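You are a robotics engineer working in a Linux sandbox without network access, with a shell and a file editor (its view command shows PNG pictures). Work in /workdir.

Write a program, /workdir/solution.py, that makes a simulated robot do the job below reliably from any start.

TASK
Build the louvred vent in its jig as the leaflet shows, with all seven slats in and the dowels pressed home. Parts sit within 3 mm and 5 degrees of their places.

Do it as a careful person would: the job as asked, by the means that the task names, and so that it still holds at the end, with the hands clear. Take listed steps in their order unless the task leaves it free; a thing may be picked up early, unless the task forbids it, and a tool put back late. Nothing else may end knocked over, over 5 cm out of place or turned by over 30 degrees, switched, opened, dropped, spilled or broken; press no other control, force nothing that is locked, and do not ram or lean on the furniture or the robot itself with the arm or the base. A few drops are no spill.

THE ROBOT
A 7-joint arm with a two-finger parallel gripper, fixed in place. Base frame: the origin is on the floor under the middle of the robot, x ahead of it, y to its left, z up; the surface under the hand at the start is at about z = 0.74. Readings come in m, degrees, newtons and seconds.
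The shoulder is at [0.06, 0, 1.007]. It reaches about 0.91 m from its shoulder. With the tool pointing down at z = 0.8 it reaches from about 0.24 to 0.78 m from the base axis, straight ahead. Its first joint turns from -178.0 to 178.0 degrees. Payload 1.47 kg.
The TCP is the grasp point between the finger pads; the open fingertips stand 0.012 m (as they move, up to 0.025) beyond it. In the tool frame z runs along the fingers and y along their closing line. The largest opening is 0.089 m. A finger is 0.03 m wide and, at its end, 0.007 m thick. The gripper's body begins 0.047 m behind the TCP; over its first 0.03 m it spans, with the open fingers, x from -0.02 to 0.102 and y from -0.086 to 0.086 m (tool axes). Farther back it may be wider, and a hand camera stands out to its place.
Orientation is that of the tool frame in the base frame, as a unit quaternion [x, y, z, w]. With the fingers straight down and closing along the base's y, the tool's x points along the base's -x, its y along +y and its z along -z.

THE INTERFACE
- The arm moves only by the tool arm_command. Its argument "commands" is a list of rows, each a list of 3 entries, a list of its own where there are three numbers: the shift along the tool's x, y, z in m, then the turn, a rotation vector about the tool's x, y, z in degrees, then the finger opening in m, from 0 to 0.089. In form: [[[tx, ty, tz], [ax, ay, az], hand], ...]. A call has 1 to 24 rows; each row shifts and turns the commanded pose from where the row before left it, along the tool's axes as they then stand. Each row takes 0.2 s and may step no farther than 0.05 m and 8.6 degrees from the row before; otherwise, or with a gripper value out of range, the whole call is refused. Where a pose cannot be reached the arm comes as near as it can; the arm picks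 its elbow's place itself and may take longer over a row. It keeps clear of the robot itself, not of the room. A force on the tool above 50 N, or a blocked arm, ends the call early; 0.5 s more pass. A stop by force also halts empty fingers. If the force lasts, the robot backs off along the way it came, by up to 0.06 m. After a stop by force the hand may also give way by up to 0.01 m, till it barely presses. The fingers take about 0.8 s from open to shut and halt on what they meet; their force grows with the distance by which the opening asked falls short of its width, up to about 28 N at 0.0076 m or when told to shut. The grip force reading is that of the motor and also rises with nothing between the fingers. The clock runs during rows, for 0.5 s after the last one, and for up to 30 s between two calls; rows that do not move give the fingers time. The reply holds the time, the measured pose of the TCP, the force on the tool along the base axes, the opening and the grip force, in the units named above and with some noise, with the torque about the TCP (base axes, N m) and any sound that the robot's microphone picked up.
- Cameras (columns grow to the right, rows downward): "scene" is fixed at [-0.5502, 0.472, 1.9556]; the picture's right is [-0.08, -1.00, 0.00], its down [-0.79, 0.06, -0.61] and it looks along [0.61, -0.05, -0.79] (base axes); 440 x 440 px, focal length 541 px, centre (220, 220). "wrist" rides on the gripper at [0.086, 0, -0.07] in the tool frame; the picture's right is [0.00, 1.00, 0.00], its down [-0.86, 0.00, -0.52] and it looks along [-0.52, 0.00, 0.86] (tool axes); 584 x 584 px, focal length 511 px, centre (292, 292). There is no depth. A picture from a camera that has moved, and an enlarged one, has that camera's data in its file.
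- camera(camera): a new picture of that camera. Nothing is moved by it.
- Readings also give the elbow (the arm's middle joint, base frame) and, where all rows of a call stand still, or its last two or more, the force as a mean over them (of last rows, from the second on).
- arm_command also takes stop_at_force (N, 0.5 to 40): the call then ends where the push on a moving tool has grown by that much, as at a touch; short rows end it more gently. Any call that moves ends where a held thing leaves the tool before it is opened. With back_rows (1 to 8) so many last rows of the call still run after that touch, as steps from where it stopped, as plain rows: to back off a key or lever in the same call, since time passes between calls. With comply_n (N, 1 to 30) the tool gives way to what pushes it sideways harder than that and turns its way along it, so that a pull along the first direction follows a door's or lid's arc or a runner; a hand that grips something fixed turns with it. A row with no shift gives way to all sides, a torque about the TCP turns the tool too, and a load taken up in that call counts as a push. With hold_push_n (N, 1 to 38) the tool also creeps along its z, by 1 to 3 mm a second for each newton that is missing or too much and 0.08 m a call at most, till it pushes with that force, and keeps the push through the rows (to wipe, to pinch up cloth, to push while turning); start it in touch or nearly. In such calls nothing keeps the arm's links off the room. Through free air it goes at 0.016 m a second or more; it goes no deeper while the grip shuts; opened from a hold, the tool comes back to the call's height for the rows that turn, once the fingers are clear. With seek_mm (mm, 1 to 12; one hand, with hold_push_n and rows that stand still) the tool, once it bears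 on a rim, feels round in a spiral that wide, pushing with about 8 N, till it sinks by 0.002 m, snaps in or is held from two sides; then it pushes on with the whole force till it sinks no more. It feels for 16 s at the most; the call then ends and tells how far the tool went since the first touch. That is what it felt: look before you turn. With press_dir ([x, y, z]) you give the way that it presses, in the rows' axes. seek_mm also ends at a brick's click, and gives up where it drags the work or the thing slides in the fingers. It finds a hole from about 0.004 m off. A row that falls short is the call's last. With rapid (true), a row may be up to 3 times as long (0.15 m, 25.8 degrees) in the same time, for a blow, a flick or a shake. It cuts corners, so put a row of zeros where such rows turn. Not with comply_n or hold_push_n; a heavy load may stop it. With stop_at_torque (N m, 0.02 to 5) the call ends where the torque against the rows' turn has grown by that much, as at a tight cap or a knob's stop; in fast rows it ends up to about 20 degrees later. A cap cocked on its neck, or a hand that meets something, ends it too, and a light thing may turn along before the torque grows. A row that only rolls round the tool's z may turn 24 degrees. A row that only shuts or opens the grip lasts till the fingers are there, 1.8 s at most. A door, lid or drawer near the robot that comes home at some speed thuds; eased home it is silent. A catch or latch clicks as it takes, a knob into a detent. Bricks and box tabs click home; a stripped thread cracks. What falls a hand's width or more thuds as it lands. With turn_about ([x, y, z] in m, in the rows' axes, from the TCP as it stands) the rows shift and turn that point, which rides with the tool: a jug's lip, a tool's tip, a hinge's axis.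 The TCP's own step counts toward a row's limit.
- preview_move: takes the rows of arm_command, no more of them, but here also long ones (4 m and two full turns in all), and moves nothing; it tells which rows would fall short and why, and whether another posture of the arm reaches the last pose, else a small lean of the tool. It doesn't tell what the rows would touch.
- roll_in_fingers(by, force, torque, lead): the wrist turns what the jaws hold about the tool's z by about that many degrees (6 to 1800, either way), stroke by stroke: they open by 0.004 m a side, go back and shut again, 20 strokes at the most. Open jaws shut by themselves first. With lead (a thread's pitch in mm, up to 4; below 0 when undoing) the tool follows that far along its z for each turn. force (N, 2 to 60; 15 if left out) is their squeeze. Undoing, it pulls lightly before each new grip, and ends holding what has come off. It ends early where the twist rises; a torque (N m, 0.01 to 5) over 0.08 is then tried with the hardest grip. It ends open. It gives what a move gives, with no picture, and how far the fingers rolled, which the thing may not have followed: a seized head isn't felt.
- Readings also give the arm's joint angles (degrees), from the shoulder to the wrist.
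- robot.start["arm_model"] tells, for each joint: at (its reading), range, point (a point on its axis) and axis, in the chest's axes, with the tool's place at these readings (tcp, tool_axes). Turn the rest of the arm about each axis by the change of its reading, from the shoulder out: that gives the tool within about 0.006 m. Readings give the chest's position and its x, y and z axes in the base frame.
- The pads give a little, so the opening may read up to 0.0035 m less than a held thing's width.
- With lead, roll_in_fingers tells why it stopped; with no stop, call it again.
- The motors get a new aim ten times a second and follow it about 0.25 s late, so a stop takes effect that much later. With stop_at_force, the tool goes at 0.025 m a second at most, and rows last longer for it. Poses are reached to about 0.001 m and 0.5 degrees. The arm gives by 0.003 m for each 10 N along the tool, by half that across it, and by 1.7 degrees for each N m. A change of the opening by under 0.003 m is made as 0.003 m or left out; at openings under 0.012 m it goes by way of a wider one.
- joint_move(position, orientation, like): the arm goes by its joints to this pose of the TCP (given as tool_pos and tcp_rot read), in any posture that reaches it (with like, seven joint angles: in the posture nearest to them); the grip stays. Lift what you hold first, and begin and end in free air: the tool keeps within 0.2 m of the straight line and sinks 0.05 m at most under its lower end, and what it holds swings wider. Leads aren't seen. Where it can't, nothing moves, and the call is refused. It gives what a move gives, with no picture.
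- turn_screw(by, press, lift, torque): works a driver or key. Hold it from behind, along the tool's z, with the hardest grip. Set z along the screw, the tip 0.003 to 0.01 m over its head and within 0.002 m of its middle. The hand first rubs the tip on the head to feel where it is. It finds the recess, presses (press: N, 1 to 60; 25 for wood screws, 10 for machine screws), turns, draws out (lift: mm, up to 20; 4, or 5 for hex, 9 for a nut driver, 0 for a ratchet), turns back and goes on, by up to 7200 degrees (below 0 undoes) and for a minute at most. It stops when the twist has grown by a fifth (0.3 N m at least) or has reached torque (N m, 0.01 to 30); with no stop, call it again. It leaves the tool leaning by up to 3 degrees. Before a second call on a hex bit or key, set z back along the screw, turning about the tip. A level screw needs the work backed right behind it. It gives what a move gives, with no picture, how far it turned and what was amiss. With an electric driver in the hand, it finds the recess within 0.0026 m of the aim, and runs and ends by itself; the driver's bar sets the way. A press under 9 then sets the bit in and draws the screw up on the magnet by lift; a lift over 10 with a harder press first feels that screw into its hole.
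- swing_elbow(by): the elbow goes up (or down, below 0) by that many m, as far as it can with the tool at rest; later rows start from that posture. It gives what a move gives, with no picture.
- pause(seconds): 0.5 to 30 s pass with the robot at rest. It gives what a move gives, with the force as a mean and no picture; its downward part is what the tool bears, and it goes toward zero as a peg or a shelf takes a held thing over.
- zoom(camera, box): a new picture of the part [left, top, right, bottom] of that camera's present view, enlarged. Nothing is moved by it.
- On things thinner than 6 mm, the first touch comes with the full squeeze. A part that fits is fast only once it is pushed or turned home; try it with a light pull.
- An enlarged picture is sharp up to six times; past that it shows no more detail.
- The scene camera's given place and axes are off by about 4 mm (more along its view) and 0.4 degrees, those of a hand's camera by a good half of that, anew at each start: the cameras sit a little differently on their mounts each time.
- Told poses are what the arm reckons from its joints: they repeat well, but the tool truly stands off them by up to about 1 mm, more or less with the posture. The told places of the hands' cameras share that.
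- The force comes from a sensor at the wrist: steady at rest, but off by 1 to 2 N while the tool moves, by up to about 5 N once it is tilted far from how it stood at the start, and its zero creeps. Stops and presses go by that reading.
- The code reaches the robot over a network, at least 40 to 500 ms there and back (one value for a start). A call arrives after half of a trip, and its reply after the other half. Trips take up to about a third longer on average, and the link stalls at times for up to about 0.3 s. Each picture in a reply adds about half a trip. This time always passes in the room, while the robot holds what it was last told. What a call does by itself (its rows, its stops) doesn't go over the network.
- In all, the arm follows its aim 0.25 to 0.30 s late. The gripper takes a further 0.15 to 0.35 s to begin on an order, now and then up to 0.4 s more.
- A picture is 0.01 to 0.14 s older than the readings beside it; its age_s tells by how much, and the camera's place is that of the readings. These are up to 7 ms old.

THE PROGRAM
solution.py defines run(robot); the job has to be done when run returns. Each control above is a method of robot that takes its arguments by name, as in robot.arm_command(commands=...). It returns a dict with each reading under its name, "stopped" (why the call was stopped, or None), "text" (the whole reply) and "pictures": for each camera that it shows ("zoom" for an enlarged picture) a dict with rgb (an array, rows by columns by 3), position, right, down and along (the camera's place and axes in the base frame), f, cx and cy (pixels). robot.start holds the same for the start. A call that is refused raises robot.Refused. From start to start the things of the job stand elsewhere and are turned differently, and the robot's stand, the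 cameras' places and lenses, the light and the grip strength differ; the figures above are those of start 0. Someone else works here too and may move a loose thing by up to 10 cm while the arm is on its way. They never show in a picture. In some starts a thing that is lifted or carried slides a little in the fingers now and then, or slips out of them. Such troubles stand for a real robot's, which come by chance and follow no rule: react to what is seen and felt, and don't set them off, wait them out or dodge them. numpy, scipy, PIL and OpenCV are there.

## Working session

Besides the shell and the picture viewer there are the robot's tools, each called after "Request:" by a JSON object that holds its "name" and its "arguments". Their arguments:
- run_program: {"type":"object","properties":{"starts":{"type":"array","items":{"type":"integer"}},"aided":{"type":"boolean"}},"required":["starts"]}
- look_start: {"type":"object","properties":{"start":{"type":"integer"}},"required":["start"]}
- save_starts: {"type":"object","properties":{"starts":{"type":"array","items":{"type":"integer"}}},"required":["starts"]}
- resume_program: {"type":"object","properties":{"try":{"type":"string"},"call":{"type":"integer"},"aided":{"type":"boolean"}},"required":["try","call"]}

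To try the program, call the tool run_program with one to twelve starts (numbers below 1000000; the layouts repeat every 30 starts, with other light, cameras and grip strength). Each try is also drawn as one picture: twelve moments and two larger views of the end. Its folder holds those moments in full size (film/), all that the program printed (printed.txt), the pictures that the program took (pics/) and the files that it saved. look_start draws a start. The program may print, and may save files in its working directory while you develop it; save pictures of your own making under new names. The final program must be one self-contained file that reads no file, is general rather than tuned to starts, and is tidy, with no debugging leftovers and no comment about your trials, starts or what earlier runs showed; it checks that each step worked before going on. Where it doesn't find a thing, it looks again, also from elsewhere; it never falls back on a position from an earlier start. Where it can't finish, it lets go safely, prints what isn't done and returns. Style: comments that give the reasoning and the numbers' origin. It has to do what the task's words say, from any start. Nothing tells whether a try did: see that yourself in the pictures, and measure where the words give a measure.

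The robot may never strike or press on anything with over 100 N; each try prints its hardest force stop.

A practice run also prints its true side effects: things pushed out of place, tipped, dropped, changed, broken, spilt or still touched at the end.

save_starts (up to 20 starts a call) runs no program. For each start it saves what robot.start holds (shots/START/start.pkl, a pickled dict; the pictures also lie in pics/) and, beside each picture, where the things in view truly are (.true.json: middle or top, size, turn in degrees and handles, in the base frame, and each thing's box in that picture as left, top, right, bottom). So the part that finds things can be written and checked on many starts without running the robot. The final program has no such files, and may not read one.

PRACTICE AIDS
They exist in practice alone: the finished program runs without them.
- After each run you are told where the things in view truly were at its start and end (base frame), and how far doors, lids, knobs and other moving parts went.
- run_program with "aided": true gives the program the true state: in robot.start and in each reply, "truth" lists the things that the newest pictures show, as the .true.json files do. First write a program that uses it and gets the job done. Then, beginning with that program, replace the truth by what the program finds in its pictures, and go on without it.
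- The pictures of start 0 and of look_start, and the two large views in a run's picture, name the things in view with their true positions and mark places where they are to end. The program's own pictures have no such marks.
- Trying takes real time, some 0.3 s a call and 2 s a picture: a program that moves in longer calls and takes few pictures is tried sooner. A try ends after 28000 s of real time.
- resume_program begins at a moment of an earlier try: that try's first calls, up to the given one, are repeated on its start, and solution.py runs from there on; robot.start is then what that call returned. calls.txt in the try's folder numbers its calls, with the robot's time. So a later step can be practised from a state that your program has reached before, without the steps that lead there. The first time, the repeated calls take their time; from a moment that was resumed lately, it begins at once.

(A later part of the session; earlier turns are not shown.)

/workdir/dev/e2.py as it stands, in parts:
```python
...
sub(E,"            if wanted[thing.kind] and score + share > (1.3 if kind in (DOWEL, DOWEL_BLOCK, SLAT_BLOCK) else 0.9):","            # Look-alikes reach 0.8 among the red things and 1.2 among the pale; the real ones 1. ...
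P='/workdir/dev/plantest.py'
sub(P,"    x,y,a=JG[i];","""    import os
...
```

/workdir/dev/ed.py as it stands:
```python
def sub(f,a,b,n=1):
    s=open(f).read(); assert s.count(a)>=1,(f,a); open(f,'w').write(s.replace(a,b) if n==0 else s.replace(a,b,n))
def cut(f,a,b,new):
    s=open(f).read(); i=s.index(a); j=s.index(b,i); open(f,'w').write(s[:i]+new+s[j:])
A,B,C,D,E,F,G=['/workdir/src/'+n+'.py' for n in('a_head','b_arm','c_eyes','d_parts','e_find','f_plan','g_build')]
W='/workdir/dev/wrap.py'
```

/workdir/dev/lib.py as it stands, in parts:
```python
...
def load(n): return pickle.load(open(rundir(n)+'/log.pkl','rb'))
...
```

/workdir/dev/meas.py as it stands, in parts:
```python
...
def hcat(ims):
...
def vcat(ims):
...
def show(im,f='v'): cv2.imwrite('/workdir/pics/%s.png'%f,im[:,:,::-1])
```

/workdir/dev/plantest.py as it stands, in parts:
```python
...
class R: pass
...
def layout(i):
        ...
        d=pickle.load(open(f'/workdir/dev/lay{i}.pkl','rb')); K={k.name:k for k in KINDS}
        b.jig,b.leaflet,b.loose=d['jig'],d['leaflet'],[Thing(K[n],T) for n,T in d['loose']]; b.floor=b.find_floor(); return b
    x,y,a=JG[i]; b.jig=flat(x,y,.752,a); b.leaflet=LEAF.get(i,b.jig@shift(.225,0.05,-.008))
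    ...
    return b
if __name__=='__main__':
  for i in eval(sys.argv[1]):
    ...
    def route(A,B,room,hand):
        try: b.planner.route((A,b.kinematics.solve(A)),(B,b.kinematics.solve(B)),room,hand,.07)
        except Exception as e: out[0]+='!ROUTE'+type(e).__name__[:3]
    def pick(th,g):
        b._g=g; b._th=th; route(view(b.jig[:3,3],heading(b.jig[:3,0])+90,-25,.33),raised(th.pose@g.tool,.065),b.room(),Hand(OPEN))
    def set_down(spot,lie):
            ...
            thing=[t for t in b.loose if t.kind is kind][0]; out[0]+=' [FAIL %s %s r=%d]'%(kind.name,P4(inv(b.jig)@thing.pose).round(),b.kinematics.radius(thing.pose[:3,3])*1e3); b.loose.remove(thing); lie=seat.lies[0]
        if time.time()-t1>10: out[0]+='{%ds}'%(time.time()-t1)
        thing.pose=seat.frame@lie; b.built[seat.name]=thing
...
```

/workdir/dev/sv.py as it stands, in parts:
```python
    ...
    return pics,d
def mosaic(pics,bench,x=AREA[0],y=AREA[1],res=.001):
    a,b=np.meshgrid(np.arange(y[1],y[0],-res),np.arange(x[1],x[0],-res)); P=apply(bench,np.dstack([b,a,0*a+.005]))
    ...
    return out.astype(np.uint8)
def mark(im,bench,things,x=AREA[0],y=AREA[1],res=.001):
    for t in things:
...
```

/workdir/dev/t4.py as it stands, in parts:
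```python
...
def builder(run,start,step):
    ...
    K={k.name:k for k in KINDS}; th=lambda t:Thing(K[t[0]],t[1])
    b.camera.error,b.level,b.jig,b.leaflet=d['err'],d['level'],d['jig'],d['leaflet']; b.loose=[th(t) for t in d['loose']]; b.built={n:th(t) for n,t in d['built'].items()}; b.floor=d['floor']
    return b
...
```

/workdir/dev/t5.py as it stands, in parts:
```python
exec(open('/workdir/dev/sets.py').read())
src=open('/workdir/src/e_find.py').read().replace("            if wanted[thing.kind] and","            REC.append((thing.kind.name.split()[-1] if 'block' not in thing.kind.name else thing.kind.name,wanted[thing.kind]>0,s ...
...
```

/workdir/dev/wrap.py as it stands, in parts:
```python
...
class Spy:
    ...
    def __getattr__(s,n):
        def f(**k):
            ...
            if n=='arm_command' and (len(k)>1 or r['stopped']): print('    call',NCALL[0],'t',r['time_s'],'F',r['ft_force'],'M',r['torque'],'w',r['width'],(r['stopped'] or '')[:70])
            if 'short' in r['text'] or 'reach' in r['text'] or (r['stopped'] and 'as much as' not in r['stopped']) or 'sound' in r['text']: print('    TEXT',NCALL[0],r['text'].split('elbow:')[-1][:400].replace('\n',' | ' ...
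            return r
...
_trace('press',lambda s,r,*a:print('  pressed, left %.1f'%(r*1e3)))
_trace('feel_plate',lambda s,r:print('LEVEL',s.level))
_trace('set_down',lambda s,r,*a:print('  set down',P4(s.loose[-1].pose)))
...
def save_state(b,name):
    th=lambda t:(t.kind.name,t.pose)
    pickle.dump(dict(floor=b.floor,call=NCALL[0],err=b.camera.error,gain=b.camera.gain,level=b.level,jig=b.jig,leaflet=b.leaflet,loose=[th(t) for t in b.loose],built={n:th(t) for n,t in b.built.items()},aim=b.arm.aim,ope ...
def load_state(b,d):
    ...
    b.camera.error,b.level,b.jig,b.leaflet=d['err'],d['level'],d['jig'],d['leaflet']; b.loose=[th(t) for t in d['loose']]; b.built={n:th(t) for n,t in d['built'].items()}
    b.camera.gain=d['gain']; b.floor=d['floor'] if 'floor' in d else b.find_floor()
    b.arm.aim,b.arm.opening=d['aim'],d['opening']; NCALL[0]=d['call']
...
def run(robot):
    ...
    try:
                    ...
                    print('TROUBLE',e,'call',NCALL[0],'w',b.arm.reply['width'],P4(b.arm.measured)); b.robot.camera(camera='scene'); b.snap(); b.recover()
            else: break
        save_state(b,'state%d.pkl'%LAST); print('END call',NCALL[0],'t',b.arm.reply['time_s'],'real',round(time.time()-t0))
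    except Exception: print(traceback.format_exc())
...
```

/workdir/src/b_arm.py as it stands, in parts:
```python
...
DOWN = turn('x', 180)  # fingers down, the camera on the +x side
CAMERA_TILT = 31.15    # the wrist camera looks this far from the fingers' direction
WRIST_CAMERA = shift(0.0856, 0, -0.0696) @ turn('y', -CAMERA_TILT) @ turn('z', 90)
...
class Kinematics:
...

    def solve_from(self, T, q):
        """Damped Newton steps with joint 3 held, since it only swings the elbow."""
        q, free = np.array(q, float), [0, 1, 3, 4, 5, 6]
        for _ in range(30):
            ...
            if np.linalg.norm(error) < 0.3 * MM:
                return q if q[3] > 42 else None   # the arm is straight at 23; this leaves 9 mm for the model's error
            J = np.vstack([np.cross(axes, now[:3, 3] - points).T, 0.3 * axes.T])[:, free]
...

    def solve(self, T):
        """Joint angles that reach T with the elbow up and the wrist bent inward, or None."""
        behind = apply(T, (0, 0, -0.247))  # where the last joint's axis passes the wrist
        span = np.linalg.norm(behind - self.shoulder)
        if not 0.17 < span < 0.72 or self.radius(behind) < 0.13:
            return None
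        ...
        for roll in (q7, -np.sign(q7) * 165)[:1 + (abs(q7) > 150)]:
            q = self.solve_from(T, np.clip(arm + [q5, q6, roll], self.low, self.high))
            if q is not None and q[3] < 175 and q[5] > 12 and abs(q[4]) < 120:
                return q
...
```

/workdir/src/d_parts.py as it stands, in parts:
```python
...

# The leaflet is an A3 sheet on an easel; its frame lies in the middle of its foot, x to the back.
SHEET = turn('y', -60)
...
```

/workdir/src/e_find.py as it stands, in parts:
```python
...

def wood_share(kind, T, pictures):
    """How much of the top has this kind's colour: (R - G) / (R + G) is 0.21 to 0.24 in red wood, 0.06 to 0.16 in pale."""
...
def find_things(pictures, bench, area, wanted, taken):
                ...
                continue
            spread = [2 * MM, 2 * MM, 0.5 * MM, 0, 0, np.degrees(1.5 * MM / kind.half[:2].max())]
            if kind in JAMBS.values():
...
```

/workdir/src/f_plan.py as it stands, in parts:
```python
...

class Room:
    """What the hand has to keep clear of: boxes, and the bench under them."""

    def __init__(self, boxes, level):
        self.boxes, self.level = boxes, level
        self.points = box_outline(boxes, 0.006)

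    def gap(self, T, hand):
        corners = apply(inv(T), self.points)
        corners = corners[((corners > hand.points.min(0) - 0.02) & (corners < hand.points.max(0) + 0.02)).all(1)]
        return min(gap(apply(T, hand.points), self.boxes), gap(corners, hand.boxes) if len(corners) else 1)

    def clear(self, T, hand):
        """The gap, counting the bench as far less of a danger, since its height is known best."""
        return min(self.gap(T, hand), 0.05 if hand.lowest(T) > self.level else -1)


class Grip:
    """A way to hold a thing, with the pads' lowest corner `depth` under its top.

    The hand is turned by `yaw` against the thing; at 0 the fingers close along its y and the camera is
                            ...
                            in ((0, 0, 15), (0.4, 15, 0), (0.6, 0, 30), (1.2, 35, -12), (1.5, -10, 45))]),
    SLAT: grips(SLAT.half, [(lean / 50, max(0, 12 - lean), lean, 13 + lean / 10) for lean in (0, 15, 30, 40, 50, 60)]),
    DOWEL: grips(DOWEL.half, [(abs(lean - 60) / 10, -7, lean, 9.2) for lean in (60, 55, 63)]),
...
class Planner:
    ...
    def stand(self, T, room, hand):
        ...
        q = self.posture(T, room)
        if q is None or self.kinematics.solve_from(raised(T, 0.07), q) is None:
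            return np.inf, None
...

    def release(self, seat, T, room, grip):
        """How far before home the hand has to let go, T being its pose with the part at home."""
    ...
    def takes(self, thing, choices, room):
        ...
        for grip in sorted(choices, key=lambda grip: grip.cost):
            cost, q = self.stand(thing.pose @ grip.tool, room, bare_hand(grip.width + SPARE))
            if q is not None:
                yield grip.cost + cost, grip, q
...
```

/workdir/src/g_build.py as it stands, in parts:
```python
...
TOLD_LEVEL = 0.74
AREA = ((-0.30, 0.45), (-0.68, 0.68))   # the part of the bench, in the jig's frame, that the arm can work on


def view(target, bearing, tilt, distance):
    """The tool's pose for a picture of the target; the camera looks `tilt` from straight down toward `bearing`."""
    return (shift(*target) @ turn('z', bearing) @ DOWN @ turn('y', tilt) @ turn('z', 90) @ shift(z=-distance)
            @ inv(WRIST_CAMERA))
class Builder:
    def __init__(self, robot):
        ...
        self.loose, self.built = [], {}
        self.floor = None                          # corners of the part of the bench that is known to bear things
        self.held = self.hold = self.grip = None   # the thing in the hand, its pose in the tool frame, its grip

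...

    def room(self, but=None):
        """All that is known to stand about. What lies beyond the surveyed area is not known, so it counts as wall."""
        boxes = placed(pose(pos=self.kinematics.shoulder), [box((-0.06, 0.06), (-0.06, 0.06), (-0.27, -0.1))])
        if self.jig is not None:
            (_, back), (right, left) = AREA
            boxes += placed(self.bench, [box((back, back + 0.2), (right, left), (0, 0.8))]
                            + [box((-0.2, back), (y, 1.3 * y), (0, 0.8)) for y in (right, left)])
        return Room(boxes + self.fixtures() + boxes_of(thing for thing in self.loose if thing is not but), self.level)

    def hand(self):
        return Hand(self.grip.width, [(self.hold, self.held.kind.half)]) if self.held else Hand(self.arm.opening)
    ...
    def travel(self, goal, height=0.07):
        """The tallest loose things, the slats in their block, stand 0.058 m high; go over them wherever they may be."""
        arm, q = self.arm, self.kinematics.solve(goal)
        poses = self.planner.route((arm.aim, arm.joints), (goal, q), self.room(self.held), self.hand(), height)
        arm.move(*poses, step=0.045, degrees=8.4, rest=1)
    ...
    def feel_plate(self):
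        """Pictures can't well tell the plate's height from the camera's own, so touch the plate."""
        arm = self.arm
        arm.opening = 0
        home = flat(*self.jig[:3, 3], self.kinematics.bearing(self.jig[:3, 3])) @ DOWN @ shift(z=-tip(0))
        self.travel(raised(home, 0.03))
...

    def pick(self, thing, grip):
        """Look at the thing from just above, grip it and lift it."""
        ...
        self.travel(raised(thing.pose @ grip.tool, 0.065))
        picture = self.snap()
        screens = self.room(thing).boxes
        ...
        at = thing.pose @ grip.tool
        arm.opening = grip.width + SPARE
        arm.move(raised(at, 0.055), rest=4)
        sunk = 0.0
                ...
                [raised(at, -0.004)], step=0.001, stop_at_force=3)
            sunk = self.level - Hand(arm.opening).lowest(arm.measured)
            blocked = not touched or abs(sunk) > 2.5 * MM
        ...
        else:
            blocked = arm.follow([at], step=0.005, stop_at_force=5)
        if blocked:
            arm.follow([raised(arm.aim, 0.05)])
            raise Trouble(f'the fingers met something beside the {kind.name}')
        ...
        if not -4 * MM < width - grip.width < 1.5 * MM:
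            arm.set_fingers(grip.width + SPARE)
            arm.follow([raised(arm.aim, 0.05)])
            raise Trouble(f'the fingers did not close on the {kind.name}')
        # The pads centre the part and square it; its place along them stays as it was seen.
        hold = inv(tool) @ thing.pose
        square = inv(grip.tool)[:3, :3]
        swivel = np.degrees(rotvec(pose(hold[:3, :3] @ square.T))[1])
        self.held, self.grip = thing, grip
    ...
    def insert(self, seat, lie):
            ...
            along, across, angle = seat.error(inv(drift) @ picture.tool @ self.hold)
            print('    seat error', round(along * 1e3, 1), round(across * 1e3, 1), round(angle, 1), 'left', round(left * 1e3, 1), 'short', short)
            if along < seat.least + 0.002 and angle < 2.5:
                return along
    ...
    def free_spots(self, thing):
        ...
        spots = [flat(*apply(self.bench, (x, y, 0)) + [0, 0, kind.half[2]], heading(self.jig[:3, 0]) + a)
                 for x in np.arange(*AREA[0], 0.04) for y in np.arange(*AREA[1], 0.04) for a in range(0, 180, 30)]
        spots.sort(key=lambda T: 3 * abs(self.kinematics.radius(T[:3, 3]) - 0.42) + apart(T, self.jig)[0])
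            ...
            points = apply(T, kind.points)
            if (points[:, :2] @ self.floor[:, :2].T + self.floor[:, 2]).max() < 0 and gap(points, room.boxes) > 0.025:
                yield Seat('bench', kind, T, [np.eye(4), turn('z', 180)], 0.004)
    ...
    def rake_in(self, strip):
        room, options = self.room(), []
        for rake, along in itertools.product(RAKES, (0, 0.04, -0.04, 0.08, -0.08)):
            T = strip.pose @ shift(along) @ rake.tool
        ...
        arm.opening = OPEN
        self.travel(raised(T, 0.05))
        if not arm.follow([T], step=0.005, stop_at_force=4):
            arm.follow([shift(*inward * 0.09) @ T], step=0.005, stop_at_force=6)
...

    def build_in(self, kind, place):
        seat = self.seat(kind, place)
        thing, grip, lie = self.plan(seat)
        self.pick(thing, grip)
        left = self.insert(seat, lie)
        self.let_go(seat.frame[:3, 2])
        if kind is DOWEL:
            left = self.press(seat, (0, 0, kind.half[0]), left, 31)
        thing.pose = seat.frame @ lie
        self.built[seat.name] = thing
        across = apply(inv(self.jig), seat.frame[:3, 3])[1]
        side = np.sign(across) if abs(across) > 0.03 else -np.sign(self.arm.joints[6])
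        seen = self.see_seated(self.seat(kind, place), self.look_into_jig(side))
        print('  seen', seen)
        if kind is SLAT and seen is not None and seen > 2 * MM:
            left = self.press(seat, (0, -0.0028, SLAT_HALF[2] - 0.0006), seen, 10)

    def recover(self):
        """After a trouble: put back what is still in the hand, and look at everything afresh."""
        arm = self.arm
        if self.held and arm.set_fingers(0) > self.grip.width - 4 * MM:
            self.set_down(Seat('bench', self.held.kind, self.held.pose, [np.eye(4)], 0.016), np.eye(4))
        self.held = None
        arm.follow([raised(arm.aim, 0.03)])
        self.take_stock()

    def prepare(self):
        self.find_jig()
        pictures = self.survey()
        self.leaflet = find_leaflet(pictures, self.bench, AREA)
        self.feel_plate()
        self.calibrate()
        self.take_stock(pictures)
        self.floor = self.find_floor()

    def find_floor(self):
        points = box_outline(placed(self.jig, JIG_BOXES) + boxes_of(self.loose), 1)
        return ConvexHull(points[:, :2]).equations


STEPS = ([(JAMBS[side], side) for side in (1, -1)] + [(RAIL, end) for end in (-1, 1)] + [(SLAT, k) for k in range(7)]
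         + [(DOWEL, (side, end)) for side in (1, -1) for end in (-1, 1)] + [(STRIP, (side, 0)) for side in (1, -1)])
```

```bash
cd /workdir; export OMP_NUM_THREADS=1 OPENBLAS_NUM_THREADS=1; cat > dev/why.py <<'EOF'
src=open('/workdir/dev/plantest.py').read(); exec(src[:src.index("if __name__")])
def built(b,n):
    for kind,place in STEPS[:n]:
        seat=b.seat(kind,place); th=min((t for t in b.loose if t.kind is kind),key=lambda t:b.kinematics.radius(t.pose[:3,3])); b.loose.remove(th); th.pose=seat.frame@seat.lies[0]; b.built[seat.name]=th
def why(b,T,room,hand):
    K=b.kinematics; q=K.solve(T)
    if q is None: return 'ik'
    if gap(K.link_points(q),room.boxes)<.05: return 'link'
    if K.solve_from(raised(T,.07),q) is None: return 'up'
    g=min(room.clear(raised(T,by),hand) for by in(0,.01,.025))
    return '%.0f'%(g*1e3) if g>-.5 else 'bench'
def near(b,x,y): return min(b.loose,key=lambda t:np.linalg.norm(apply(inv(b.jig),t.pose[:3,3])[:2]-np.array([x,y])*MM))
if __name__=='__main__':
  for i,n,x,y in[(7,11,201,-440),(9,11,242,-321),(9,11,146,-132),(10,11,-184,-110),(8,10,200,-274)]:
    b=layout(i); built(b,n); th=near(b,x,y); room=b.room(th)
    print(i,P4(inv(b.jig)@th.pose),'rel',wrap(heading(th.pose[:3,0])-b.kinematics.bearing(th.pose[:3,3])).round(),'leaf',P4(inv(b.jig)@b.leaflet))
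    print('  ',*['%d%s:%s'%(np.degrees(np.arccos(-g.tool[2,2]))+.5,'e'*int(abs(g.tool[0,1])>.5),why(b,th.pose@g.tool,room,bare_hand(g.width+SPARE))) for g in CARRYING_GRIPS[th.kind]])
  b=layout(4); built(b,11); seat=b.seat(DOWEL,(1,-1)); print(P4(b.jig),P4(inv(b.jig)@b.leaflet)); room=b.room(); g=FITTING_GRIPS[DOWEL][0]
  print([(why(b,seat.backed(seat.frame@l@g.tool,seat.least),room,bare_hand(g.loose))) for l in seat.lies])
EOF
python dev/why.py
```

```text
7 [ 200.98 -439.8    -6.99  142.4 ] rel 179.0 leaf [197.89  69.    -7.53  -1.13]
   0:ik 0:ik 15:ik 15:bench 15:ik 15:ik 30:ik 30:ik 30:ik 30:ik 45:ik 45:ik 60:ik 60:ik 0:ik 0:ik 15:ik 15:bench 15:ik 15:ik 30:ik 30:ik 30:ik 30:ik 45:ik 45:ik 60:ik 60:ik 0:ik 0:ik 15:ik 15:bench 15:ik 15:ik 30:ik 30:ik 30:ik 30:ik 45:ik 45:ik 60:ik 60:ik 0:ik 0:ik 0:ik 0:bench 0e:ik 0e:ik 0e:ik 0e:ik 0e:ik 0e:ik 20e:ik 20e:ik 20e:ik 20e:ik 33e:ik 33e:ik 45e:ik 45e:ik 60e:ik 60e:ik
9 [ 242.31 -321.2    -6.96    0.23] rel 9.0 leaf [236.95  88.05  -8.22  -2.94]
   0:ik 0:ik 15:bench 15:ik 15:ik 15:bench 30:bench 30:ik 30:ik 30:bench 45:ik 45:ik 60:ik 60:ik 0:ik 0:ik 15:bench 15:ik 15:ik 15:bench 30:bench 30:ik 30:ik 30:bench 45:ik 45:ik 60:ik 60:ik 0:ik 0:ik 15:bench 15:ik 15:ik 15:bench 30:bench 30:ik 30:ik 30:bench 45:ik 45:ik 60:ik 60:ik 0:ik 0:ik 0:ik 0:ik 0e:ik 0e:ik 0e:ik 0e:ik 0e:ik 0e:ik 20e:ik 20e:ik 20e:ik 20e:ik 33e:ik 33e:ik 45e:ik 45e:ik 60e:ik 60e:ik
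9 [ 146.39 -132.04   -7.04  114.15] rel 108.0 leaf [236.95  88.05  -8.22  -2.94]
   0:bench 0:bench 15:bench 15:bench 15:bench 15:bench 30:bench 30:bench 30:bench 30:bench 45:ik 45:bench 60:ik 60:link 0:bench 0:bench 15:bench 15:bench 15:bench 15:bench 30:bench 30:bench 30:bench 30:bench 45:ik 45:bench 60:ik 60:link 0:bench 0:bench 15:bench 15:bench 15:bench 15:bench 30:bench 30:bench 30:bench 30:bench 45:ik 45:bench 60:ik 60:link 0:bench 0:bench 0:bench 0:bench 0e:-7 0e:-7 0e:-7 0e:-5 0e:-5 0e:-7 20e:ik 20e:-6 20e:-6 20e:ik 33e:ik 33e:ik 45e:ik 45e:-6 60e:ik 60e:ik
10 [-183.81 -109.5    -7.     67.56] rel 82.0 leaf [229.91 -71.89  -7.36  -3.92]
   0:ik 0:ik 15:ik 15:bench 15:ik 15:ik 30:bench 30:bench 30:bench 30:bench 45:bench 45:bench 60:ik 60:ik 0:ik 0:ik 15:ik 15:ik 15:ik 15:ik 30:bench 30:bench 30:bench 30:bench 45:bench 45:bench 60:ik 60:ik 0:ik 0:ik 15:ik 15:ik 15:bench 15:ik 30:bench 30:bench 30:bench 30:bench 45:bench 45:bench 60:ik 60:ik 0:ik 0:ik 0:ik 0:ik 0e:ik 0e:ik 0e:ik 0e:ik 0e:ik 0e:ik 20e:ik 20e:ik 20e:ik 20e:-6 33e:ik 33e:ik 45e:ik 45e:ik 60e:ik 60e:ik
8 [ 200.34 -274.37   21.     88.99] rel 106.0 leaf [219.73  68.28  -7.29 -14.47]
   0:ik 0:ik 15:ik 15:ik 15:ik 15:ik 30:ik 30:up 30:ik 30:ik 45:ik 45:-14 60:ik 60:ik 0:ik 0:ik 15:ik 15:ik 15:ik 15:ik 30:ik 30:up 30:ik 30:ik 45:ik 45:-17 60:ik 60:ik 0:ik 0:ik 15:ik 15:ik 15:ik 15:ik 30:ik 30:ik 30:ik 30:ik 45:ik 45:-11 60:ik 60:ik 0:ik 0:ik 15:ik 15:ik 15:ik 15:ik 30:ik 30:ik 30:up 30:ik 45:ik 45:up 60:ik 60:ik 0:ik 0:ik 15:ik 15:ik 15:ik 15:ik 30:ik 30:ik 30:up 30:ik 45:ik 45:ik 60:ik 60:ik
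[346.17 359.11 751.2   45.04] [230.55  34.12  -7.87   9.5 ]
['2', 'bench', '2', 'link', '4', 'ik', '9', 'ik', '4', 'link', '2', 'link', 'ik', 'ik', 'ik', 'ik', '2', 'ik', '3', 'bench', '2', 'ik', '2', 'ik']
```

```bash
cd /workdir; export OMP_NUM_THREADS=1 OPENBLAS_NUM_THREADS=1; cat > dev/e2.py <<'EOF'
exec(open('/workdir/dev/ed.py').read())
sub(E,"spread = [2 * MM, 2 * MM, 0.5 * MM, 0, 0,","spread = [2 * MM, 2 * MM, 0, 0, 0,")
P='/workdir/dev/plantest.py'
sub(P,"b.floor=b.find_floor(); return b","b.floor=b.find_floor(); b.level=b.jig[2,3]-PLATE\n        for t in b.loose: t.pose[2,3]=b.level+t.kind.half[2]+SLOT_FLOOR*(t.kind is SLAT)\n        return b")
sub(P,"except Exception as e: out[0]+='!ROUTE'+type(e).__name__[:3]","except Exception as e: out[0]+='!ROUTE'+type(e).__name__[:3]; pickle.dump((A,B,room.boxes,room.level,hand.boxes,hand.points),open('/tmp/route%d.pkl'%i,'wb'))")
sub(F,"self.kinematics.solve_from(raised(T, 0.07), q) is None","self.kinematics.solve_from(raised(T, 0.035), q) is None")
EOF
python dev/e2.py; python dev/plantest.py '[4,7,8]' > /tmp/a.txt 2>&1 & python dev/plantest.py '[9,10,11]' > /tmp/b.txt 2>&1; wait; cat /tmp/a.txt /tmp/b.txt | sed 's/j0\/0 j0\/0//; s/ s[0-9/]*([0-9]*)//g; s/  */ /g' | cut -c1-420; cat > dev/t6.py <<'EOF'
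exec(open('/workdir/dev/why.py').read().split("if __name__=='__main__':\n  for i,n")[0])
b=layout(15); built(b,16); th=near(b,58,435); room=b.room()
for along in (0,.04,.08,.12,.16,-.04,-.08,-.12,-.16):
    print(along,*[why(b,th.pose@shift(along)@r.tool,room,bare_hand(OPEN)) for r in RAKES])
for i in (7,11):
    A,B,boxes,level,hb,hp=pickle.load(open('/tmp/route%d.pkl'%i,'rb')); b=layout(i); room=Room(boxes,level); h=Hand(0); h.boxes,h.points=hb,hp; K=b.kinematics
    for T in(A,B):
        q=K.solve(T); print(i,P4(inv(b.jig)@T),T[:3,2],None if q is None else q.round(),[round(room.gap(raised(T,z),h)*1e3) for z in(0,.02,.04,.07,.1,.15)])
EOF
python dev/t6.py
```

```text
4 r15/0 r15/0 o60/7(11) o55/7(11) o55/7(11) o55/7(11) t0/40 t0/65 5
7 r15/0 r15/0 o60/7(11)!ROUTETro o60/7(11)!ROUTETro [st 15] o60/7(11) [st 15] o60/7(11) t0/40 t0/40 11
8 r15/0 r15/0 [FAIL slat [ 200. -274. 21. 89.] r=740] o60/7(11) o60/7(11) o55/7(11) [st 30] o60/7(11) t0/40 t15/22 6
9 r15/0 r15/0 o60/7(11) [st 0] o60/7(9) [st 15] o60/7(11) [st 33e] o60/7(11) t15/22 [st 30] t0/40 14
10 r30/0 r15/0 o55/7(11) [st 0] o60/7(11) [st 0] o60/7(11) [st 0] o60/7(11) t0/40 t0/40 11
11 r12/35 r15/0 o55/7(11) o60/7(9) o60/7(11)!ROUTETro [st 30] o60/7(9) [st 30] t15/22 [rake] t0/65 9
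0 ik ik ik ik ik ik ik ik
0.04 ik ik ik ik ik ik ik ik
0.08 ik ik ik ik ik ik ik ik
0.12 ik ik ik ik ik 10 ik 5
0.16 ik ik ik 11 ik 10 ik 5
-0.04 ik ik ik ik ik ik ik ik
-0.08 ik ik ik ik ik ik ik ik
-0.12 ik ik ik ik ik ik ik ik
-0.16 ik ik ik ik ik ik ik ik
7 [-117.03 -440.32   37.06   58.65] [ 0.449   0.7406 -0.5   ] [ -76.   56.    0.   75.   39.   98. -147.] [9, 9, 9, 9, 9, 9]
7 [105.   107.66  97.48  90.  ] [ 0.0011 -0.5    -0.866 ] [ 24.  24.   0. 106. -30.  66. -49.] [15, 35, 50, 50, 50, 50]
11 [ -0.    61.81 220.71  90.  ] [-0.0001  0.1071 -0.9942] [ 34.  12.   0. 103.   6.  62. -58.] [50, 50, 50, 50, 50, 50]
11 [ 354.9  -245.04   83.28   10.1 ] [ 0.4922  0.0879 -0.866 ] [  0.  57.   0.  64.  10.  30. -17.] [-6, -6, -6, -6, -6, -6]
```

```bash
cd /workdir; export OMP_NUM_THREADS=1 OPENBLAS_NUM_THREADS=1; cat > dev/t6.py <<'EOF'
exec(open('/workdir/dev/sets.py').read())
s=open('/workdir/dev/sv.py').read(); exec(s[s.index('def mosaic'):s.index('def mark')])
out=[]
for k in (0,7,10,11,9,15):
    L,cam,jig,sv,cal=getset(k); pics=[wrist(e,cam) for e in sv]; bench=jig@shift(z=-PLATE)
    im=mosaic(pics,bench,(-.35,.65),(-.85,.85),.003); sc=pickle.load(open(f'/workdir/shots/{k}/start.pkl','rb'))['pictures']['scene']['rgb']
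    out.append(hcat([im,cv2.resize(sc,(334,334))]))
show(vcat([hcat(out[i:i+2]) for i in(0,2,4)]))
EOF
python dev/t6.py
```

```text
(no output)
```

View /workdir/pics/v.png

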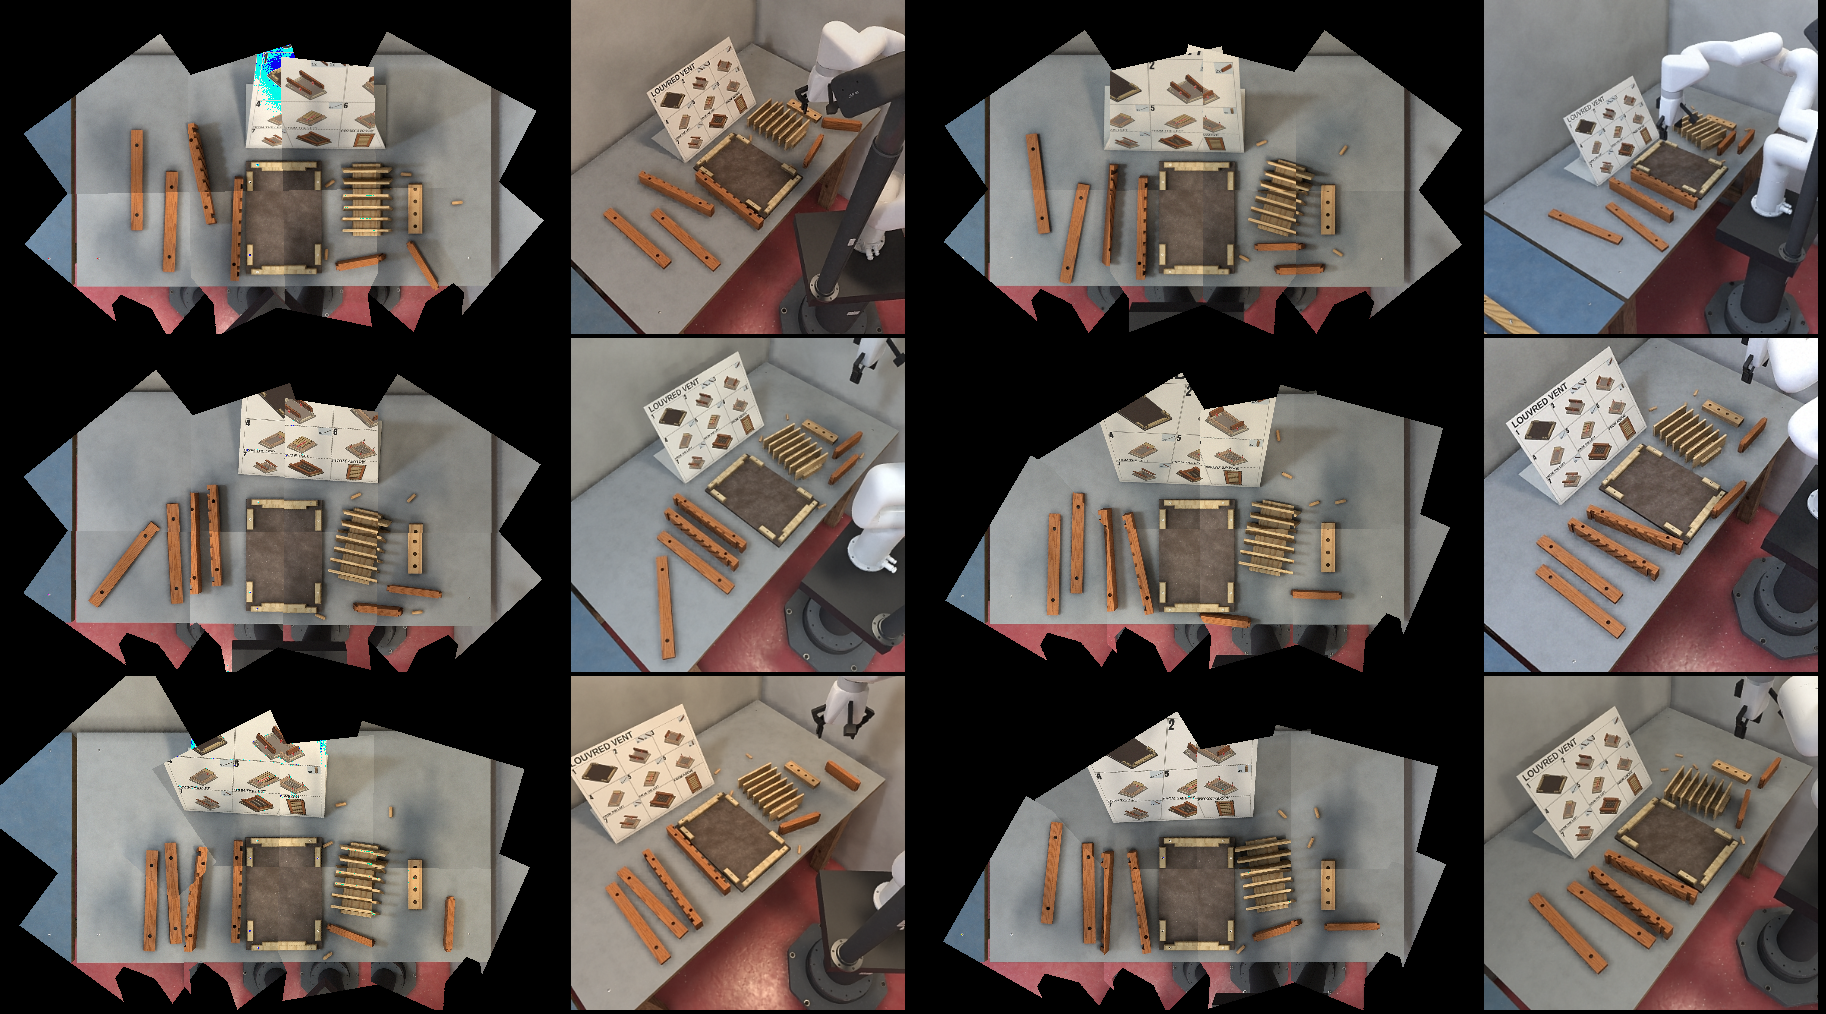

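```bash
cd /workdir; export OMP_NUM_THREADS=1 OPENBLAS_NUM_THREADS=1; cat > dev/e2.py <<'EOF'
exec(open('/workdir/dev/ed.py').read())
cut(G,"AREA = (","\n\ndef view(","")
sub(D,"# The leaflet is an A3","""# The jig is fixed to a bench in a corner of the room. In the jig's frame, as measured in pictures from above:
BENCH = ((-0.205, 0.485), (-0.62, 0.62))
WALLS = [box((0.49, 0.7), (-0.8, 1.2), (0, 0.9)), box((-0.8, 0.5), (-0.8, -0.63), (0, 0.9))]
AREA = ((-0.28, 0.48), (-0.62, 0.66))   # where to search; things may stick out over the free edges

# The leaflet is an A3""")
cut(G,"    def room(self, but=None):","    def hand(self):",'''    def room(self, but=None):
        """All that is known to stand about, with the robot's own foot."""
        foot = placed(pose(pos=self.kinematics.shoulder), [box((-0.06, 0.06), (-0.06, 0.06), (-0.27, -0.1))])
        return Room(foot + self.fixtures() + boxes_of(thing for thing in self.loose if thing is not but),
                    [] if self.jig is None else placed(self.bench, WALLS), self.level)

''')
cut(F,"class Room:","class Grip:",'''class Room:
    """What the hand has to keep clear of: things and walls as boxes, and the bench under them."""

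    def __init__(self, things, walls, level):
        self.boxes, self.walls, self.level = things + walls, walls, level
        self.points = box_outline(things, 0.006)

    def gap(self, T, hand):
        corners = apply(inv(T), self.points)
        corners = corners[((corners > hand.points.min(0) - 0.02) & (corners < hand.points.max(0) + 0.02)).all(1)]
        return min(gap(apply(T, hand.points), self.boxes), gap(corners, hand.boxes) if len(corners) else 1)

    def clear(self, T, hand):
        """The gap for work at T. The bench's height is known best, and a wall has to leave room to open and turn."""
        if hand.lowest(T) < self.level or gap(apply(T, BODY_POINTS), self.walls) < 0.04:
            return -1
        return self.gap(T, hand)


''')
sub(G,"        self.floor = None                          # corners of the part of the bench that is known to bear things\n","")
cut(G,"        self.floor = self.find_floor()","\n\nSTEPS","")
sub(G,"for x in np.arange(*AREA[0], 0.04) for y in np.arange(*AREA[1], 0.04)","for x in np.arange(*BENCH[0], 0.04) for y in np.arange(*BENCH[1], 0.04)")
sub(G,"            if (points[:, :2] @ self.floor[:, :2].T + self.floor[:, 2]).max() < 0 and gap(points, room.boxes) > 0.025:","""            on_bench = apply(inv(self.bench), points)[:, :2, None] - BENCH
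            if (on_bench * [1, -1]).min() > 0.04 and gap(points, room.boxes) > 0.025:""")
sub(B,"return q if q[3] > 42 else None   # the arm is straight at 23; this leaves 9 mm for the model's error","return q if q[3] > 38 else None   # the arm is straight at 23; this leaves 6 mm for the model's error")
sub(F,"raised(T, 0.035), q) is None","raised(T, 0.03), q) is None")
sub(G,"(0, 0.04, -0.04, 0.08, -0.08)","np.arange(-0.16, 0.161, 0.04)")
sub(W,"floor=b.floor,",""); sub(W,"; b.floor=d['floor'] if 'floor' in d else b.find_floor()","")
P='/workdir/dev/plantest.py'
sub(P,"b.floor=b.find_floor(); ",""); sub(P,"    b.floor=b.find_floor()\n",""); sub(P,"room.boxes,room.level","room.boxes,room.walls,room.level")
sub('/workdir/dev/t4.py',"; b.floor=d['floor']","")
EOF
python dev/e2.py; cat > dev/t6.py <<'EOF'
exec(open('/workdir/dev/why.py').read().split("if __name__=='__main__':\n  for i,n")[0])
b=layout(8); built(b,10); th=near(b,200,-274); room=b.room(th); seat=b.seat(SLAT,6)
for lean in (0,10,20,25,30,35,40,50):
    print(lean,*['%d:%s/%s'%(o,'|'.join(why(b,th.pose@g.tool,room,bare_hand(g.width+SPARE)) for g in gs),'y' if b.planner.transfer([(0,g,np.zeros(7)) for g in gs],seat,room) else 'n') for o in(-60,-45,-30,-15,0,15) for gs in [grips(SLAT.half,[(0,o,lean,14)])]])
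EOF
sed -i 's/raised(T,.07),q/raised(T,.03),q/' dev/why.py; python dev/t6.py
```

```text
0 -60:ik|ik/n -45:ik|ik/n -30:ik|ik/n -15:ik|ik/n 0:ik|ik/n 15:ik|ik/n
10 -60:ik|ik/y -45:ik|ik/y -30:ik|ik/y -15:ik|ik/y 0:ik|ik/n 15:ik|ik/n
20 -60:ik|-8/y -45:ik|-1/y -30:ik|up/y -15:ik|ik/y 0:ik|ik/y 15:ik|ik/y
25 -60:ik|-9/y -45:ik|-6/y -30:ik|0/y -15:ik|10/y 0:ik|up/y 15:ik|ik/y
30 -60:ik|-10/y -45:ik|-11/y -30:ik|-5/y -15:ik|2/y 0:ik|10/y 15:ik|up/y
35 -60:ik|-10/n -45:ik|-14/n -30:ik|-8/y -15:ik|-4/y 0:ik|2/y 15:ik|9/y
40 -60:ik|-13/n -45:ik|-14/n -30:ik|-14/n -15:ik|-8/y 0:ik|-3/y 15:ik|2/y
50 -60:ik|-16/n -45:ik|-14/n -30:ik|-20/n -15:ik|link/n 0:ik|link/y 15:ik|link/y
```

```bash
cd /workdir; export OMP_NUM_THREADS=1 OPENBLAS_NUM_THREADS=1; cat > dev/e2.py <<'EOF'
exec(open('/workdir/dev/ed.py').read())
# kinematics: limits apply to planned poses only
cut(B,"    def solve_from(self, T, q):","        q, free =",'''    def solve_from(self, T, q, bend=15):
        """Damped Newton steps with joint 3 held, since it only swings the elbow.

        The elbow has to stay bent by `bend`; 15 degrees leave 6 mm of reach for the model's error.
        """
''')
sub(B,"return q if q[3] > 38 else None   # the arm is straight at 23; this leaves 6 mm for the model's error","return q if q[3] > STRAIGHT + bend else None")
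sub(B,"CAMERA_TILT =","STRAIGHT = 23          # joint 4 with the arm stretched\nCAMERA_TILT =")
sub(B,'''    def solve(self, T):
        """Joint angles that reach T with the elbow up and the wrist bent inward, or None."""''','''    def solve(self, T, strict=True):
        """Joint angles that reach T with the elbow up and, if strict, the wrist bent inward; or None."""''')
sub(B,"if not 0.17 < span < 0.72 or self.radius(behind) < 0.13:","if strict and (not 0.17 < span < 0.72 or self.radius(behind) < 0.13):")
sub(B,'''self.low, self.high))
            if q is not None and q[3] < 175 and q[5] > 12 and abs(q[4]) < 120:''','''self.low, self.high), 15 if strict else 5)
            if q is not None and (not strict or q[3] < 175 and q[5] > 12 and abs(q[4]) < 120):''')
sub(G,"        arm, q = self.arm, self.kinematics.solve(goal)\n","""        arm, q = self.arm, self.kinematics.solve(goal, strict=False)
        if q is None:
            raise Trouble('a pose is out of reach')
""")
sub(F,"""    SLAT: grips(SLAT.half, [(lean / 50, max(0, 12 - lean), lean, 13 + lean / 10) for lean in (0, 15, 30, 40, 50, 60)]),""",
"""    SLAT: grips(SLAT.half, [(lean / 50 + abs(aside) / 20, max(0, 12 - lean) + aside, lean, 13 + lean / 10)
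                            for lean in (0, 15, 23, 30, 35, 40, 50, 60) for aside in (0, 15, -15)[:2 + (lean > 20)]]),""")
cut(G,"    def pick(self, thing, grip):","        picture = self.snap()",'''    def hover(self, T):
        """Go to 65 mm over T with open fingers, drawn in or out a little where reach and room ask for it."""
        room, outward = self.room(), turn('z', self.kinematics.bearing(T[:3, 3]))[:3, 0]
        for by in (0, -0.02, 0.02, -0.04, 0.04):
            over = shift(*outward * by) @ raised(T, 0.065)
            if self.planner.posture(over, room) is not None and room.gap(over, bare_hand(OPEN)) > 0.01:
                self.arm.opening = OPEN
                return self.travel(over)
        raise Trouble('there is no room for the hand')

    def pick(self, thing, grip):
        """Look at the thing from just above, grip it and lift it."""
        arm, kind = self.arm, thing.kind
        self.hover(thing.pose @ grip.tool)
''')
cut(G,"        arm.opening = grip.width + SPARE\n        arm.move(raised(at, 0.055)","            sunk = self.level",'''        arm.set_fingers(grip.width + SPARE)
        sunk, over = 0.0, raised(at, 0.04)
        if kind is DOWEL:
            # The pads have to reach nearly down to the bench, so they feel for it.
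            touched = arm.follow([over, raised(at, 0.004)], step=0.005, stop_at_force=4) or arm.follow(
                [raised(at, -0.004)], step=0.001, stop_at_force=3)
''')
sub(G,"blocked = arm.follow([at], step=0.005, stop_at_force=5)","blocked = arm.follow([over, at], step=0.005, stop_at_force=5)")
sub(G,"arm.follow([raised(arm.aim, 0.05)])","arm.follow([over])",0)
sub(G,"        self.travel(raised(T, 0.05))\n        if not arm.follow([T], step=0.005, stop_at_force=4):","        self.hover(T)\n        if not arm.follow([raised(T, 0.03), T], step=0.005, stop_at_force=4):")
sub(G,"        arm = self.arm\n        arm.opening = OPEN\n        self.hover(T)","        arm = self.arm\n        self.hover(T)")
sub(G,"            print('    seat error', round(along * 1e3, 1), round(across * 1e3, 1), round(angle, 1), 'left', round(left * 1e3, 1), 'short', short)\n","")
s=open(G).read(); i=s.index("    def build_in(")
open(G,'w').write(s[:i]+'''    def build_in(self, kind, place):
        seat = self.seat(kind, place)
        if seat.name not in self.built:
            thing, grip, lie = self.plan(seat)
            self.pick(thing, grip)
            self.insert(seat, lie)
            self.let_go(seat.frame[:3, 2])
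            thing.pose = seat.frame @ lie
            self.built[seat.name] = thing
        if kind is DOWEL:
            # The press fit takes 10 to 14 N; it is felt to be home where a harder push gains no more way.
            left = seat.least
            for force in (28, 36):
                left = self.press(seat, (0, 0, kind.half[0]), left, force)
                if left < 1.5 * MM:
                    break
            else:
                raise Trouble(f'the {seat.name} stands {left / MM:.0f} mm proud')
        for _ in range(3):
            left = self.check(kind, place)
            if left < 2 * MM:
                return
            if kind is SLAT:   # its own weight has not taken it all the way
                self.press(seat, (0, -0.0028, SLAT_HALF[2] - 0.0006), left, 10)
        raise Trouble(f'the {seat.name} stays {left / MM:.0f} mm short of home')

    def check(self, kind, place):
        """How far a part that was let go of shows from home; it is struck off the list if no picture shows it there."""
        across = apply(inv(self.jig), self.seat(kind, place).frame[:3, 3])[1]
        first = np.sign(across) if abs(across) > 0.03 else -np.sign(self.arm.joints[6])
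        for side in (first, -first):
            pictures = self.look_into_jig(side)
            seat = self.seat(kind, place)
            left = self.see_seated(seat, pictures)
            if left is not None:
                return left
        del self.built[seat.name]
        raise Trouble(f'the {seat.name} is not seen in its place')

    def recover(self):
        """After a trouble: put back what is still in the hand, and look at everything afresh."""
        arm = self.arm
        if self.held and arm.set_fingers(0) > self.grip.width - 4 * MM:
            self.set_down(Seat('bench', self.held.kind, self.held.pose, [np.eye(4)], 0.016), np.eye(4))
        self.held = None
        arm.follow([raised(arm.aim, 0.03)])
        self.take_stock()

    def prepare(self):
        self.find_jig()
        pictures = self.survey()
        self.leaflet = find_leaflet(pictures, self.bench, AREA)
        self.feel_plate()
        self.calibrate()
        self.take_stock(pictures)


'''+s[s.index("STEPS = ("):])
sub(W,"_trace('feel_plate'","""_trace('check',lambda s,r,*a:print('  checked, left %.1f'%(r*1e3)))
_err=Seat.error
def _e(self,T):
    r=_err(self,T)
    if sys._getframe(1).f_code.co_name=='insert': print('    seat error %.1f %.1f %.1f'%(r[0]*1e3,r[1]*1e3,r[2]))
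    return r
Seat.error=_e
_trace('feel_plate'""")
sub(W,"if 'short' in r['text'] or 'reach' in r['text'] or","if 'short' in r['text'] or 'reach' in r['text'] or 'thud' in r['text'] or")
sub(W,"            else: break\n","            else: print('Not done',i); break\n")
EOF
python dev/e2.py; python dev/plantest.py 'range(0,10)' > /tmp/a.txt 2>&1 & python dev/plantest.py 'range(10,20)' > /tmp/b.txt 2>&1; wait; cat /tmp/a.txt /tmp/b.txt | sed 's/j0\/0 j0\/0//; s/ s[0-9/]*([0-9]*)//g; s/  */ /g' | cut -c1-420
```

```text
0 r15/0 r15/0 o55/7(11) o55/7(11) [st 0e] o60/7(11) [st 0] o60/7(11) t0/40 t0/65 11
1 r15/0 r15/0 o55/7(11) o55/7(5) [st 0] o60/7(11) [st 0] o60/7(9) t0/65 [rake] t0/40 10
2 r15/0 r15/0 [st 0] o60/7(11) t0/40 t0/40 8
3 r15/0 r15/0 o55/7(11) o55/7(11) [st 0e] o60/7(11) [st 0] o60/7(11) t0/40 [rake] t0/40 11
4 r15/0 r15/0 o60/7(11) o55/7(11) o55/7(11) o55/7(11) t0/40 t0/65 6
5 r15/0 r15/0 o60/7(11) [st 0] o60/7(11) [st 0] o60/7(11) [st 0] o60/7(9) t15/22 t15/22 13
6 r15/0 r15/0 o55/7(11) o60/7(11) o55/7(11) [st 0] o60/7(11) t0/40 t0/40 8
7 r15/0 r15/0 o60/7(11) o60/7(9) [st 15] o60/7(11) [st 15] o60/7(11) t0/40 t0/40 11
8 r15/0 r15/0!ROUTETro o60/7(11) o60/7(11) o55/7(11) [st 30] o60/7(9) t0/40 t15/22 7
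9 r15/0 r15/0 o60/7(11) [st 0] o60/7(9) [st 15] o55/7(11) [st 33e] o60/7(11) t15/22 [st 30] t0/40 15
10 r30/0 r15/0 o55/7(11) [st 0] o60/7(11) [st 0] o60/7(11) [st 0] o60/7(11) t0/40 t0/40 13
11 r12/35 r15/0 o55/7(11) o60/7(9) o60/7(11)!ROUTETro [st 30] o55/7(11) [st 30] t15/22 [st 45] t0/40 10
12 r15/0 r15/0 o60/7(11) o60/7(9) [st 0] o60/7(11) t0/40 t0/40 9
13 r15/0 r0/15 o60/7(11) o55/7(11) [st 0] o60/7(11) [st 0] o60/7(9) t15/22 [st 30] t0/40 13
14 j0/30 j0/0 r12/35 [st 15] r15/0 o60/7(11) [st 0e] o60/7(11) t0/40 t0/90 10
15 r15/0 r15/0 o60/7(11) o60/7(9) o55/7(11) [st 0] o60/7(9) t30/8 [rake] [st 30] t0/40 9
16 j0/0 j0/90 r15/0 r15/0 o60/7(11) o60/7(9) [st 30] o60/7(11) t0/40 t0/40 9
17 r15/0 r15/0 o60/7(11) [st 0e] o60/7(11) [st 0] o60/7(11) t0/40 t0/90 11
18 r15/0 r15/0 o55/7(11) o55/7(11) [st 0] o60/7(11) t0/40 t0/40 8
19 r15/0 r15/0 o55/7(11) [st 0] o60/7(9) [st 0e] o60/7(11) [st 33e] o60/7(9) t15/22 [st 30] t0/40 14
```

```bash
cd /workdir; export OMP_NUM_THREADS=1 OPENBLAS_NUM_THREADS=1; cat > dev/e2.py <<'EOF'
exec(open('/workdir/dev/ed.py').read())
P='/workdir/dev/plantest.py'
sub(P,"b.planner.route((A,b.kinematics.solve(A)),(B,b.kinematics.solve(B)),room,hand,.07)","b.planner.route((A,b.kinematics.solve(A,False)),(B,b.kinematics.solve(B,False)),room,hand,.07)")
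sub(P,"route(view(b.jig[:3,3],heading(b.jig[:3,0])+90,-25,.33),raised(th.pose@g.tool,.065),b.room(),Hand(OPEN))","b.travel=lambda T:route(view(b.jig[:3,3],heading(b.jig[:3,0])+90,-25,.33),T,b.room(),Hand(OPEN)); b.hover(th.pose@g.tool)")
sub(P,"        if time.time()-t1>10:","""        else:
            b.built[seat.name]=Thing(kind,seat.frame@lie)
            route(seat.backed(T,sh+.035),view(b.jig[:3,3],heading(b.jig[:3,0])+90,-25,.33),b.room(),Hand(OPEN))
        if time.time()-t1>10:""")
EOF
python dev/e2.py; python dev/plantest.py '[8,2,0]' > /tmp/a.txt 2>&1 & python dev/plantest.py '[11,10,12]' > /tmp/b.txt 2>&1; wait; cat /tmp/a.txt /tmp/b.txt | sed 's/j0\/0 j0\/0//; s/  */ /g' | cut -c1-420; cat > dev/t6.py <<'EOF'
exec(open('/workdir/dev/why.py').read().split("if __name__=='__main__':\n  for i,n")[0])
for i in eval(sys.argv[1]):
    A,B,boxes,walls,level,hb,hp=pickle.load(open('/tmp/route%d.pkl'%i,'rb')); b=layout(i); room=Room(boxes[:-2],walls,level); h=Hand(0); h.boxes,h.points=hb,hp; K=b.kinematics
    for T in(A,B):
        q=K.solve(T,False); print(i,P4(inv(b.jig)@T),T[:3,2],None if q is None else q.round(),[round(room.gap(raised(T,z),h)*1e3) for z in(0,.02,.04,.07,.1,.15)],[K.solve_from(raised(T,z),q) is not None for z in(0,.01,.02,.04,.07,.1,.15)])
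EOF
python dev/t6.py '[8]'
```

```text
8 r15/0 r15/0 s23/0(22) s30/0(29) s30/0(29) s23/0(29) s35/0(29) s35/0(29) s30/0(29) o60/7(11) o60/7(11) o55/7(11) [st 30] o60/7(9) t0/40 t15/22 9
2 r15/0 r15/0 s50/0(18) s50/0(28) s35/0(29) s35/0(29) s30/0(29) s30/0(29) s30/0(29) [st 0] o60/7(11) t0/40 t0/40 9
0 r15/0 r15/0 s40/0(20) s35/0(29) s30/0(29) s30/0(29) s30/0(29) s30/0(29) s23/0(29) o55/7(11) o55/7(11) [st 0e] o60/7(11) [st 0] o60/7(11) t0/40 t0/65 11
11 r12/35 r15/0 s0/12(23) s0/12(29) s0/12(29) s0/12(29) s15/0(29) s15/0(29) s15/0(29) o55/7(11) o60/7(9) o60/7(11) [FAIL dowel [ 358. -244. -7. 10.] r=799] [st 30] t15/22 [st 45] t0/40 10
10 r30/0 r15/0 s50/0(18) s50/0(28) s35/0(29) s35/0(29) s30/0(29) s30/0(29) s30/0(29) o55/7(11) [st 0] o60/7(11) [st 0] o60/7(11) [st 0] o60/7(11) t0/40 t0/40 15
12 r15/0 r15/0 s50/0(18) s50/0(28) s40/0(28) s35/0(29) s35/0(29) s35/0(29) s35/0(29) o60/7(11) o60/7(9) [st 0] o60/7(11) t0/40 t0/40 10
8 [  0.    61.81 220.71  90.  ] [-0.0757  0.0758 -0.9942] [ 55.   8.   0. 106.   7.  64. -83.] [50, 50, 50, 50, 50, 50] [True, True, True, True, True, True, True]
8 [ 200.4  -271.27  124.37  -91.01] [ 0.3471 -0.3599 -0.866 ] [ 37.  66.   0.  35. -31.  77.  89.] [31, 38, 45, 50, 50, 50] [False, False, False, False, False, False, False]
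```

```bash
cd /workdir; export OMP_NUM_THREADS=1 OPENBLAS_NUM_THREADS=1; cat > dev/e2.py <<'EOF'
exec(open('/workdir/dev/ed.py').read())
cut(G,"    def hover(self, T):","    def pick(self",'''    def hover(self, T):
        over = self.planner.lookout(T, self.room())
        if over is None:
            raise Trouble('there is no room for the hand')
        self.arm.opening = OPEN
        self.travel(over)

''')
sub(F,"    def release(self, seat,",'''    def lookout(self, T, room):
        """A pose 65 mm over T for the open hand, a little aside where reach or room ask for it; or None."""
        inward = self.kinematics.bearing(T[:3, 3]) + 180
        for by, way in [(0, 0), *itertools.product((0.02, 0.04), (0, 45, -45, 90, -90, 180))]:
            over = shift(*by * turn('z', inward + way)[:3, 0]) @ raised(T, 0.065)
            if self.posture(over, room) is not None and room.gap(over, bare_hand(OPEN)) > 0.012:
                return over
        return None

    def release(self, seat,''')
sub(F,"""            cost, q = self.stand(thing.pose @ grip.tool, room, bare_hand(grip.width + SPARE))
            if q is not None:""","""            T = thing.pose @ grip.tool
            cost, q = self.stand(T, room, bare_hand(grip.width + SPARE))
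            if q is not None and self.lookout(T, room) is not None:""")
sub(G,"over = raised(at, 0.04)" if False else "0.0, raised(at, 0.04)","0.0, raised(at, 0.03)")
EOF
python dev/e2.py; python dev/plantest.py '[11]' 2>&1 | sed 's/j0\/0 j0\/0//; s/  */ /g' | cut -c1-420; python dev/mk.py 0 17
```

```text
11 r12/35 r15/0 s0/12(23) s0/12(29) s0/12(29) s0/12(29) s15/0(29) s15/0(29) s15/0(29) o55/7(11) o60/7(9) o60/7(11) [st 30] o55/7(11) [st 30] t15/22 [st 45] t0/40 11
```

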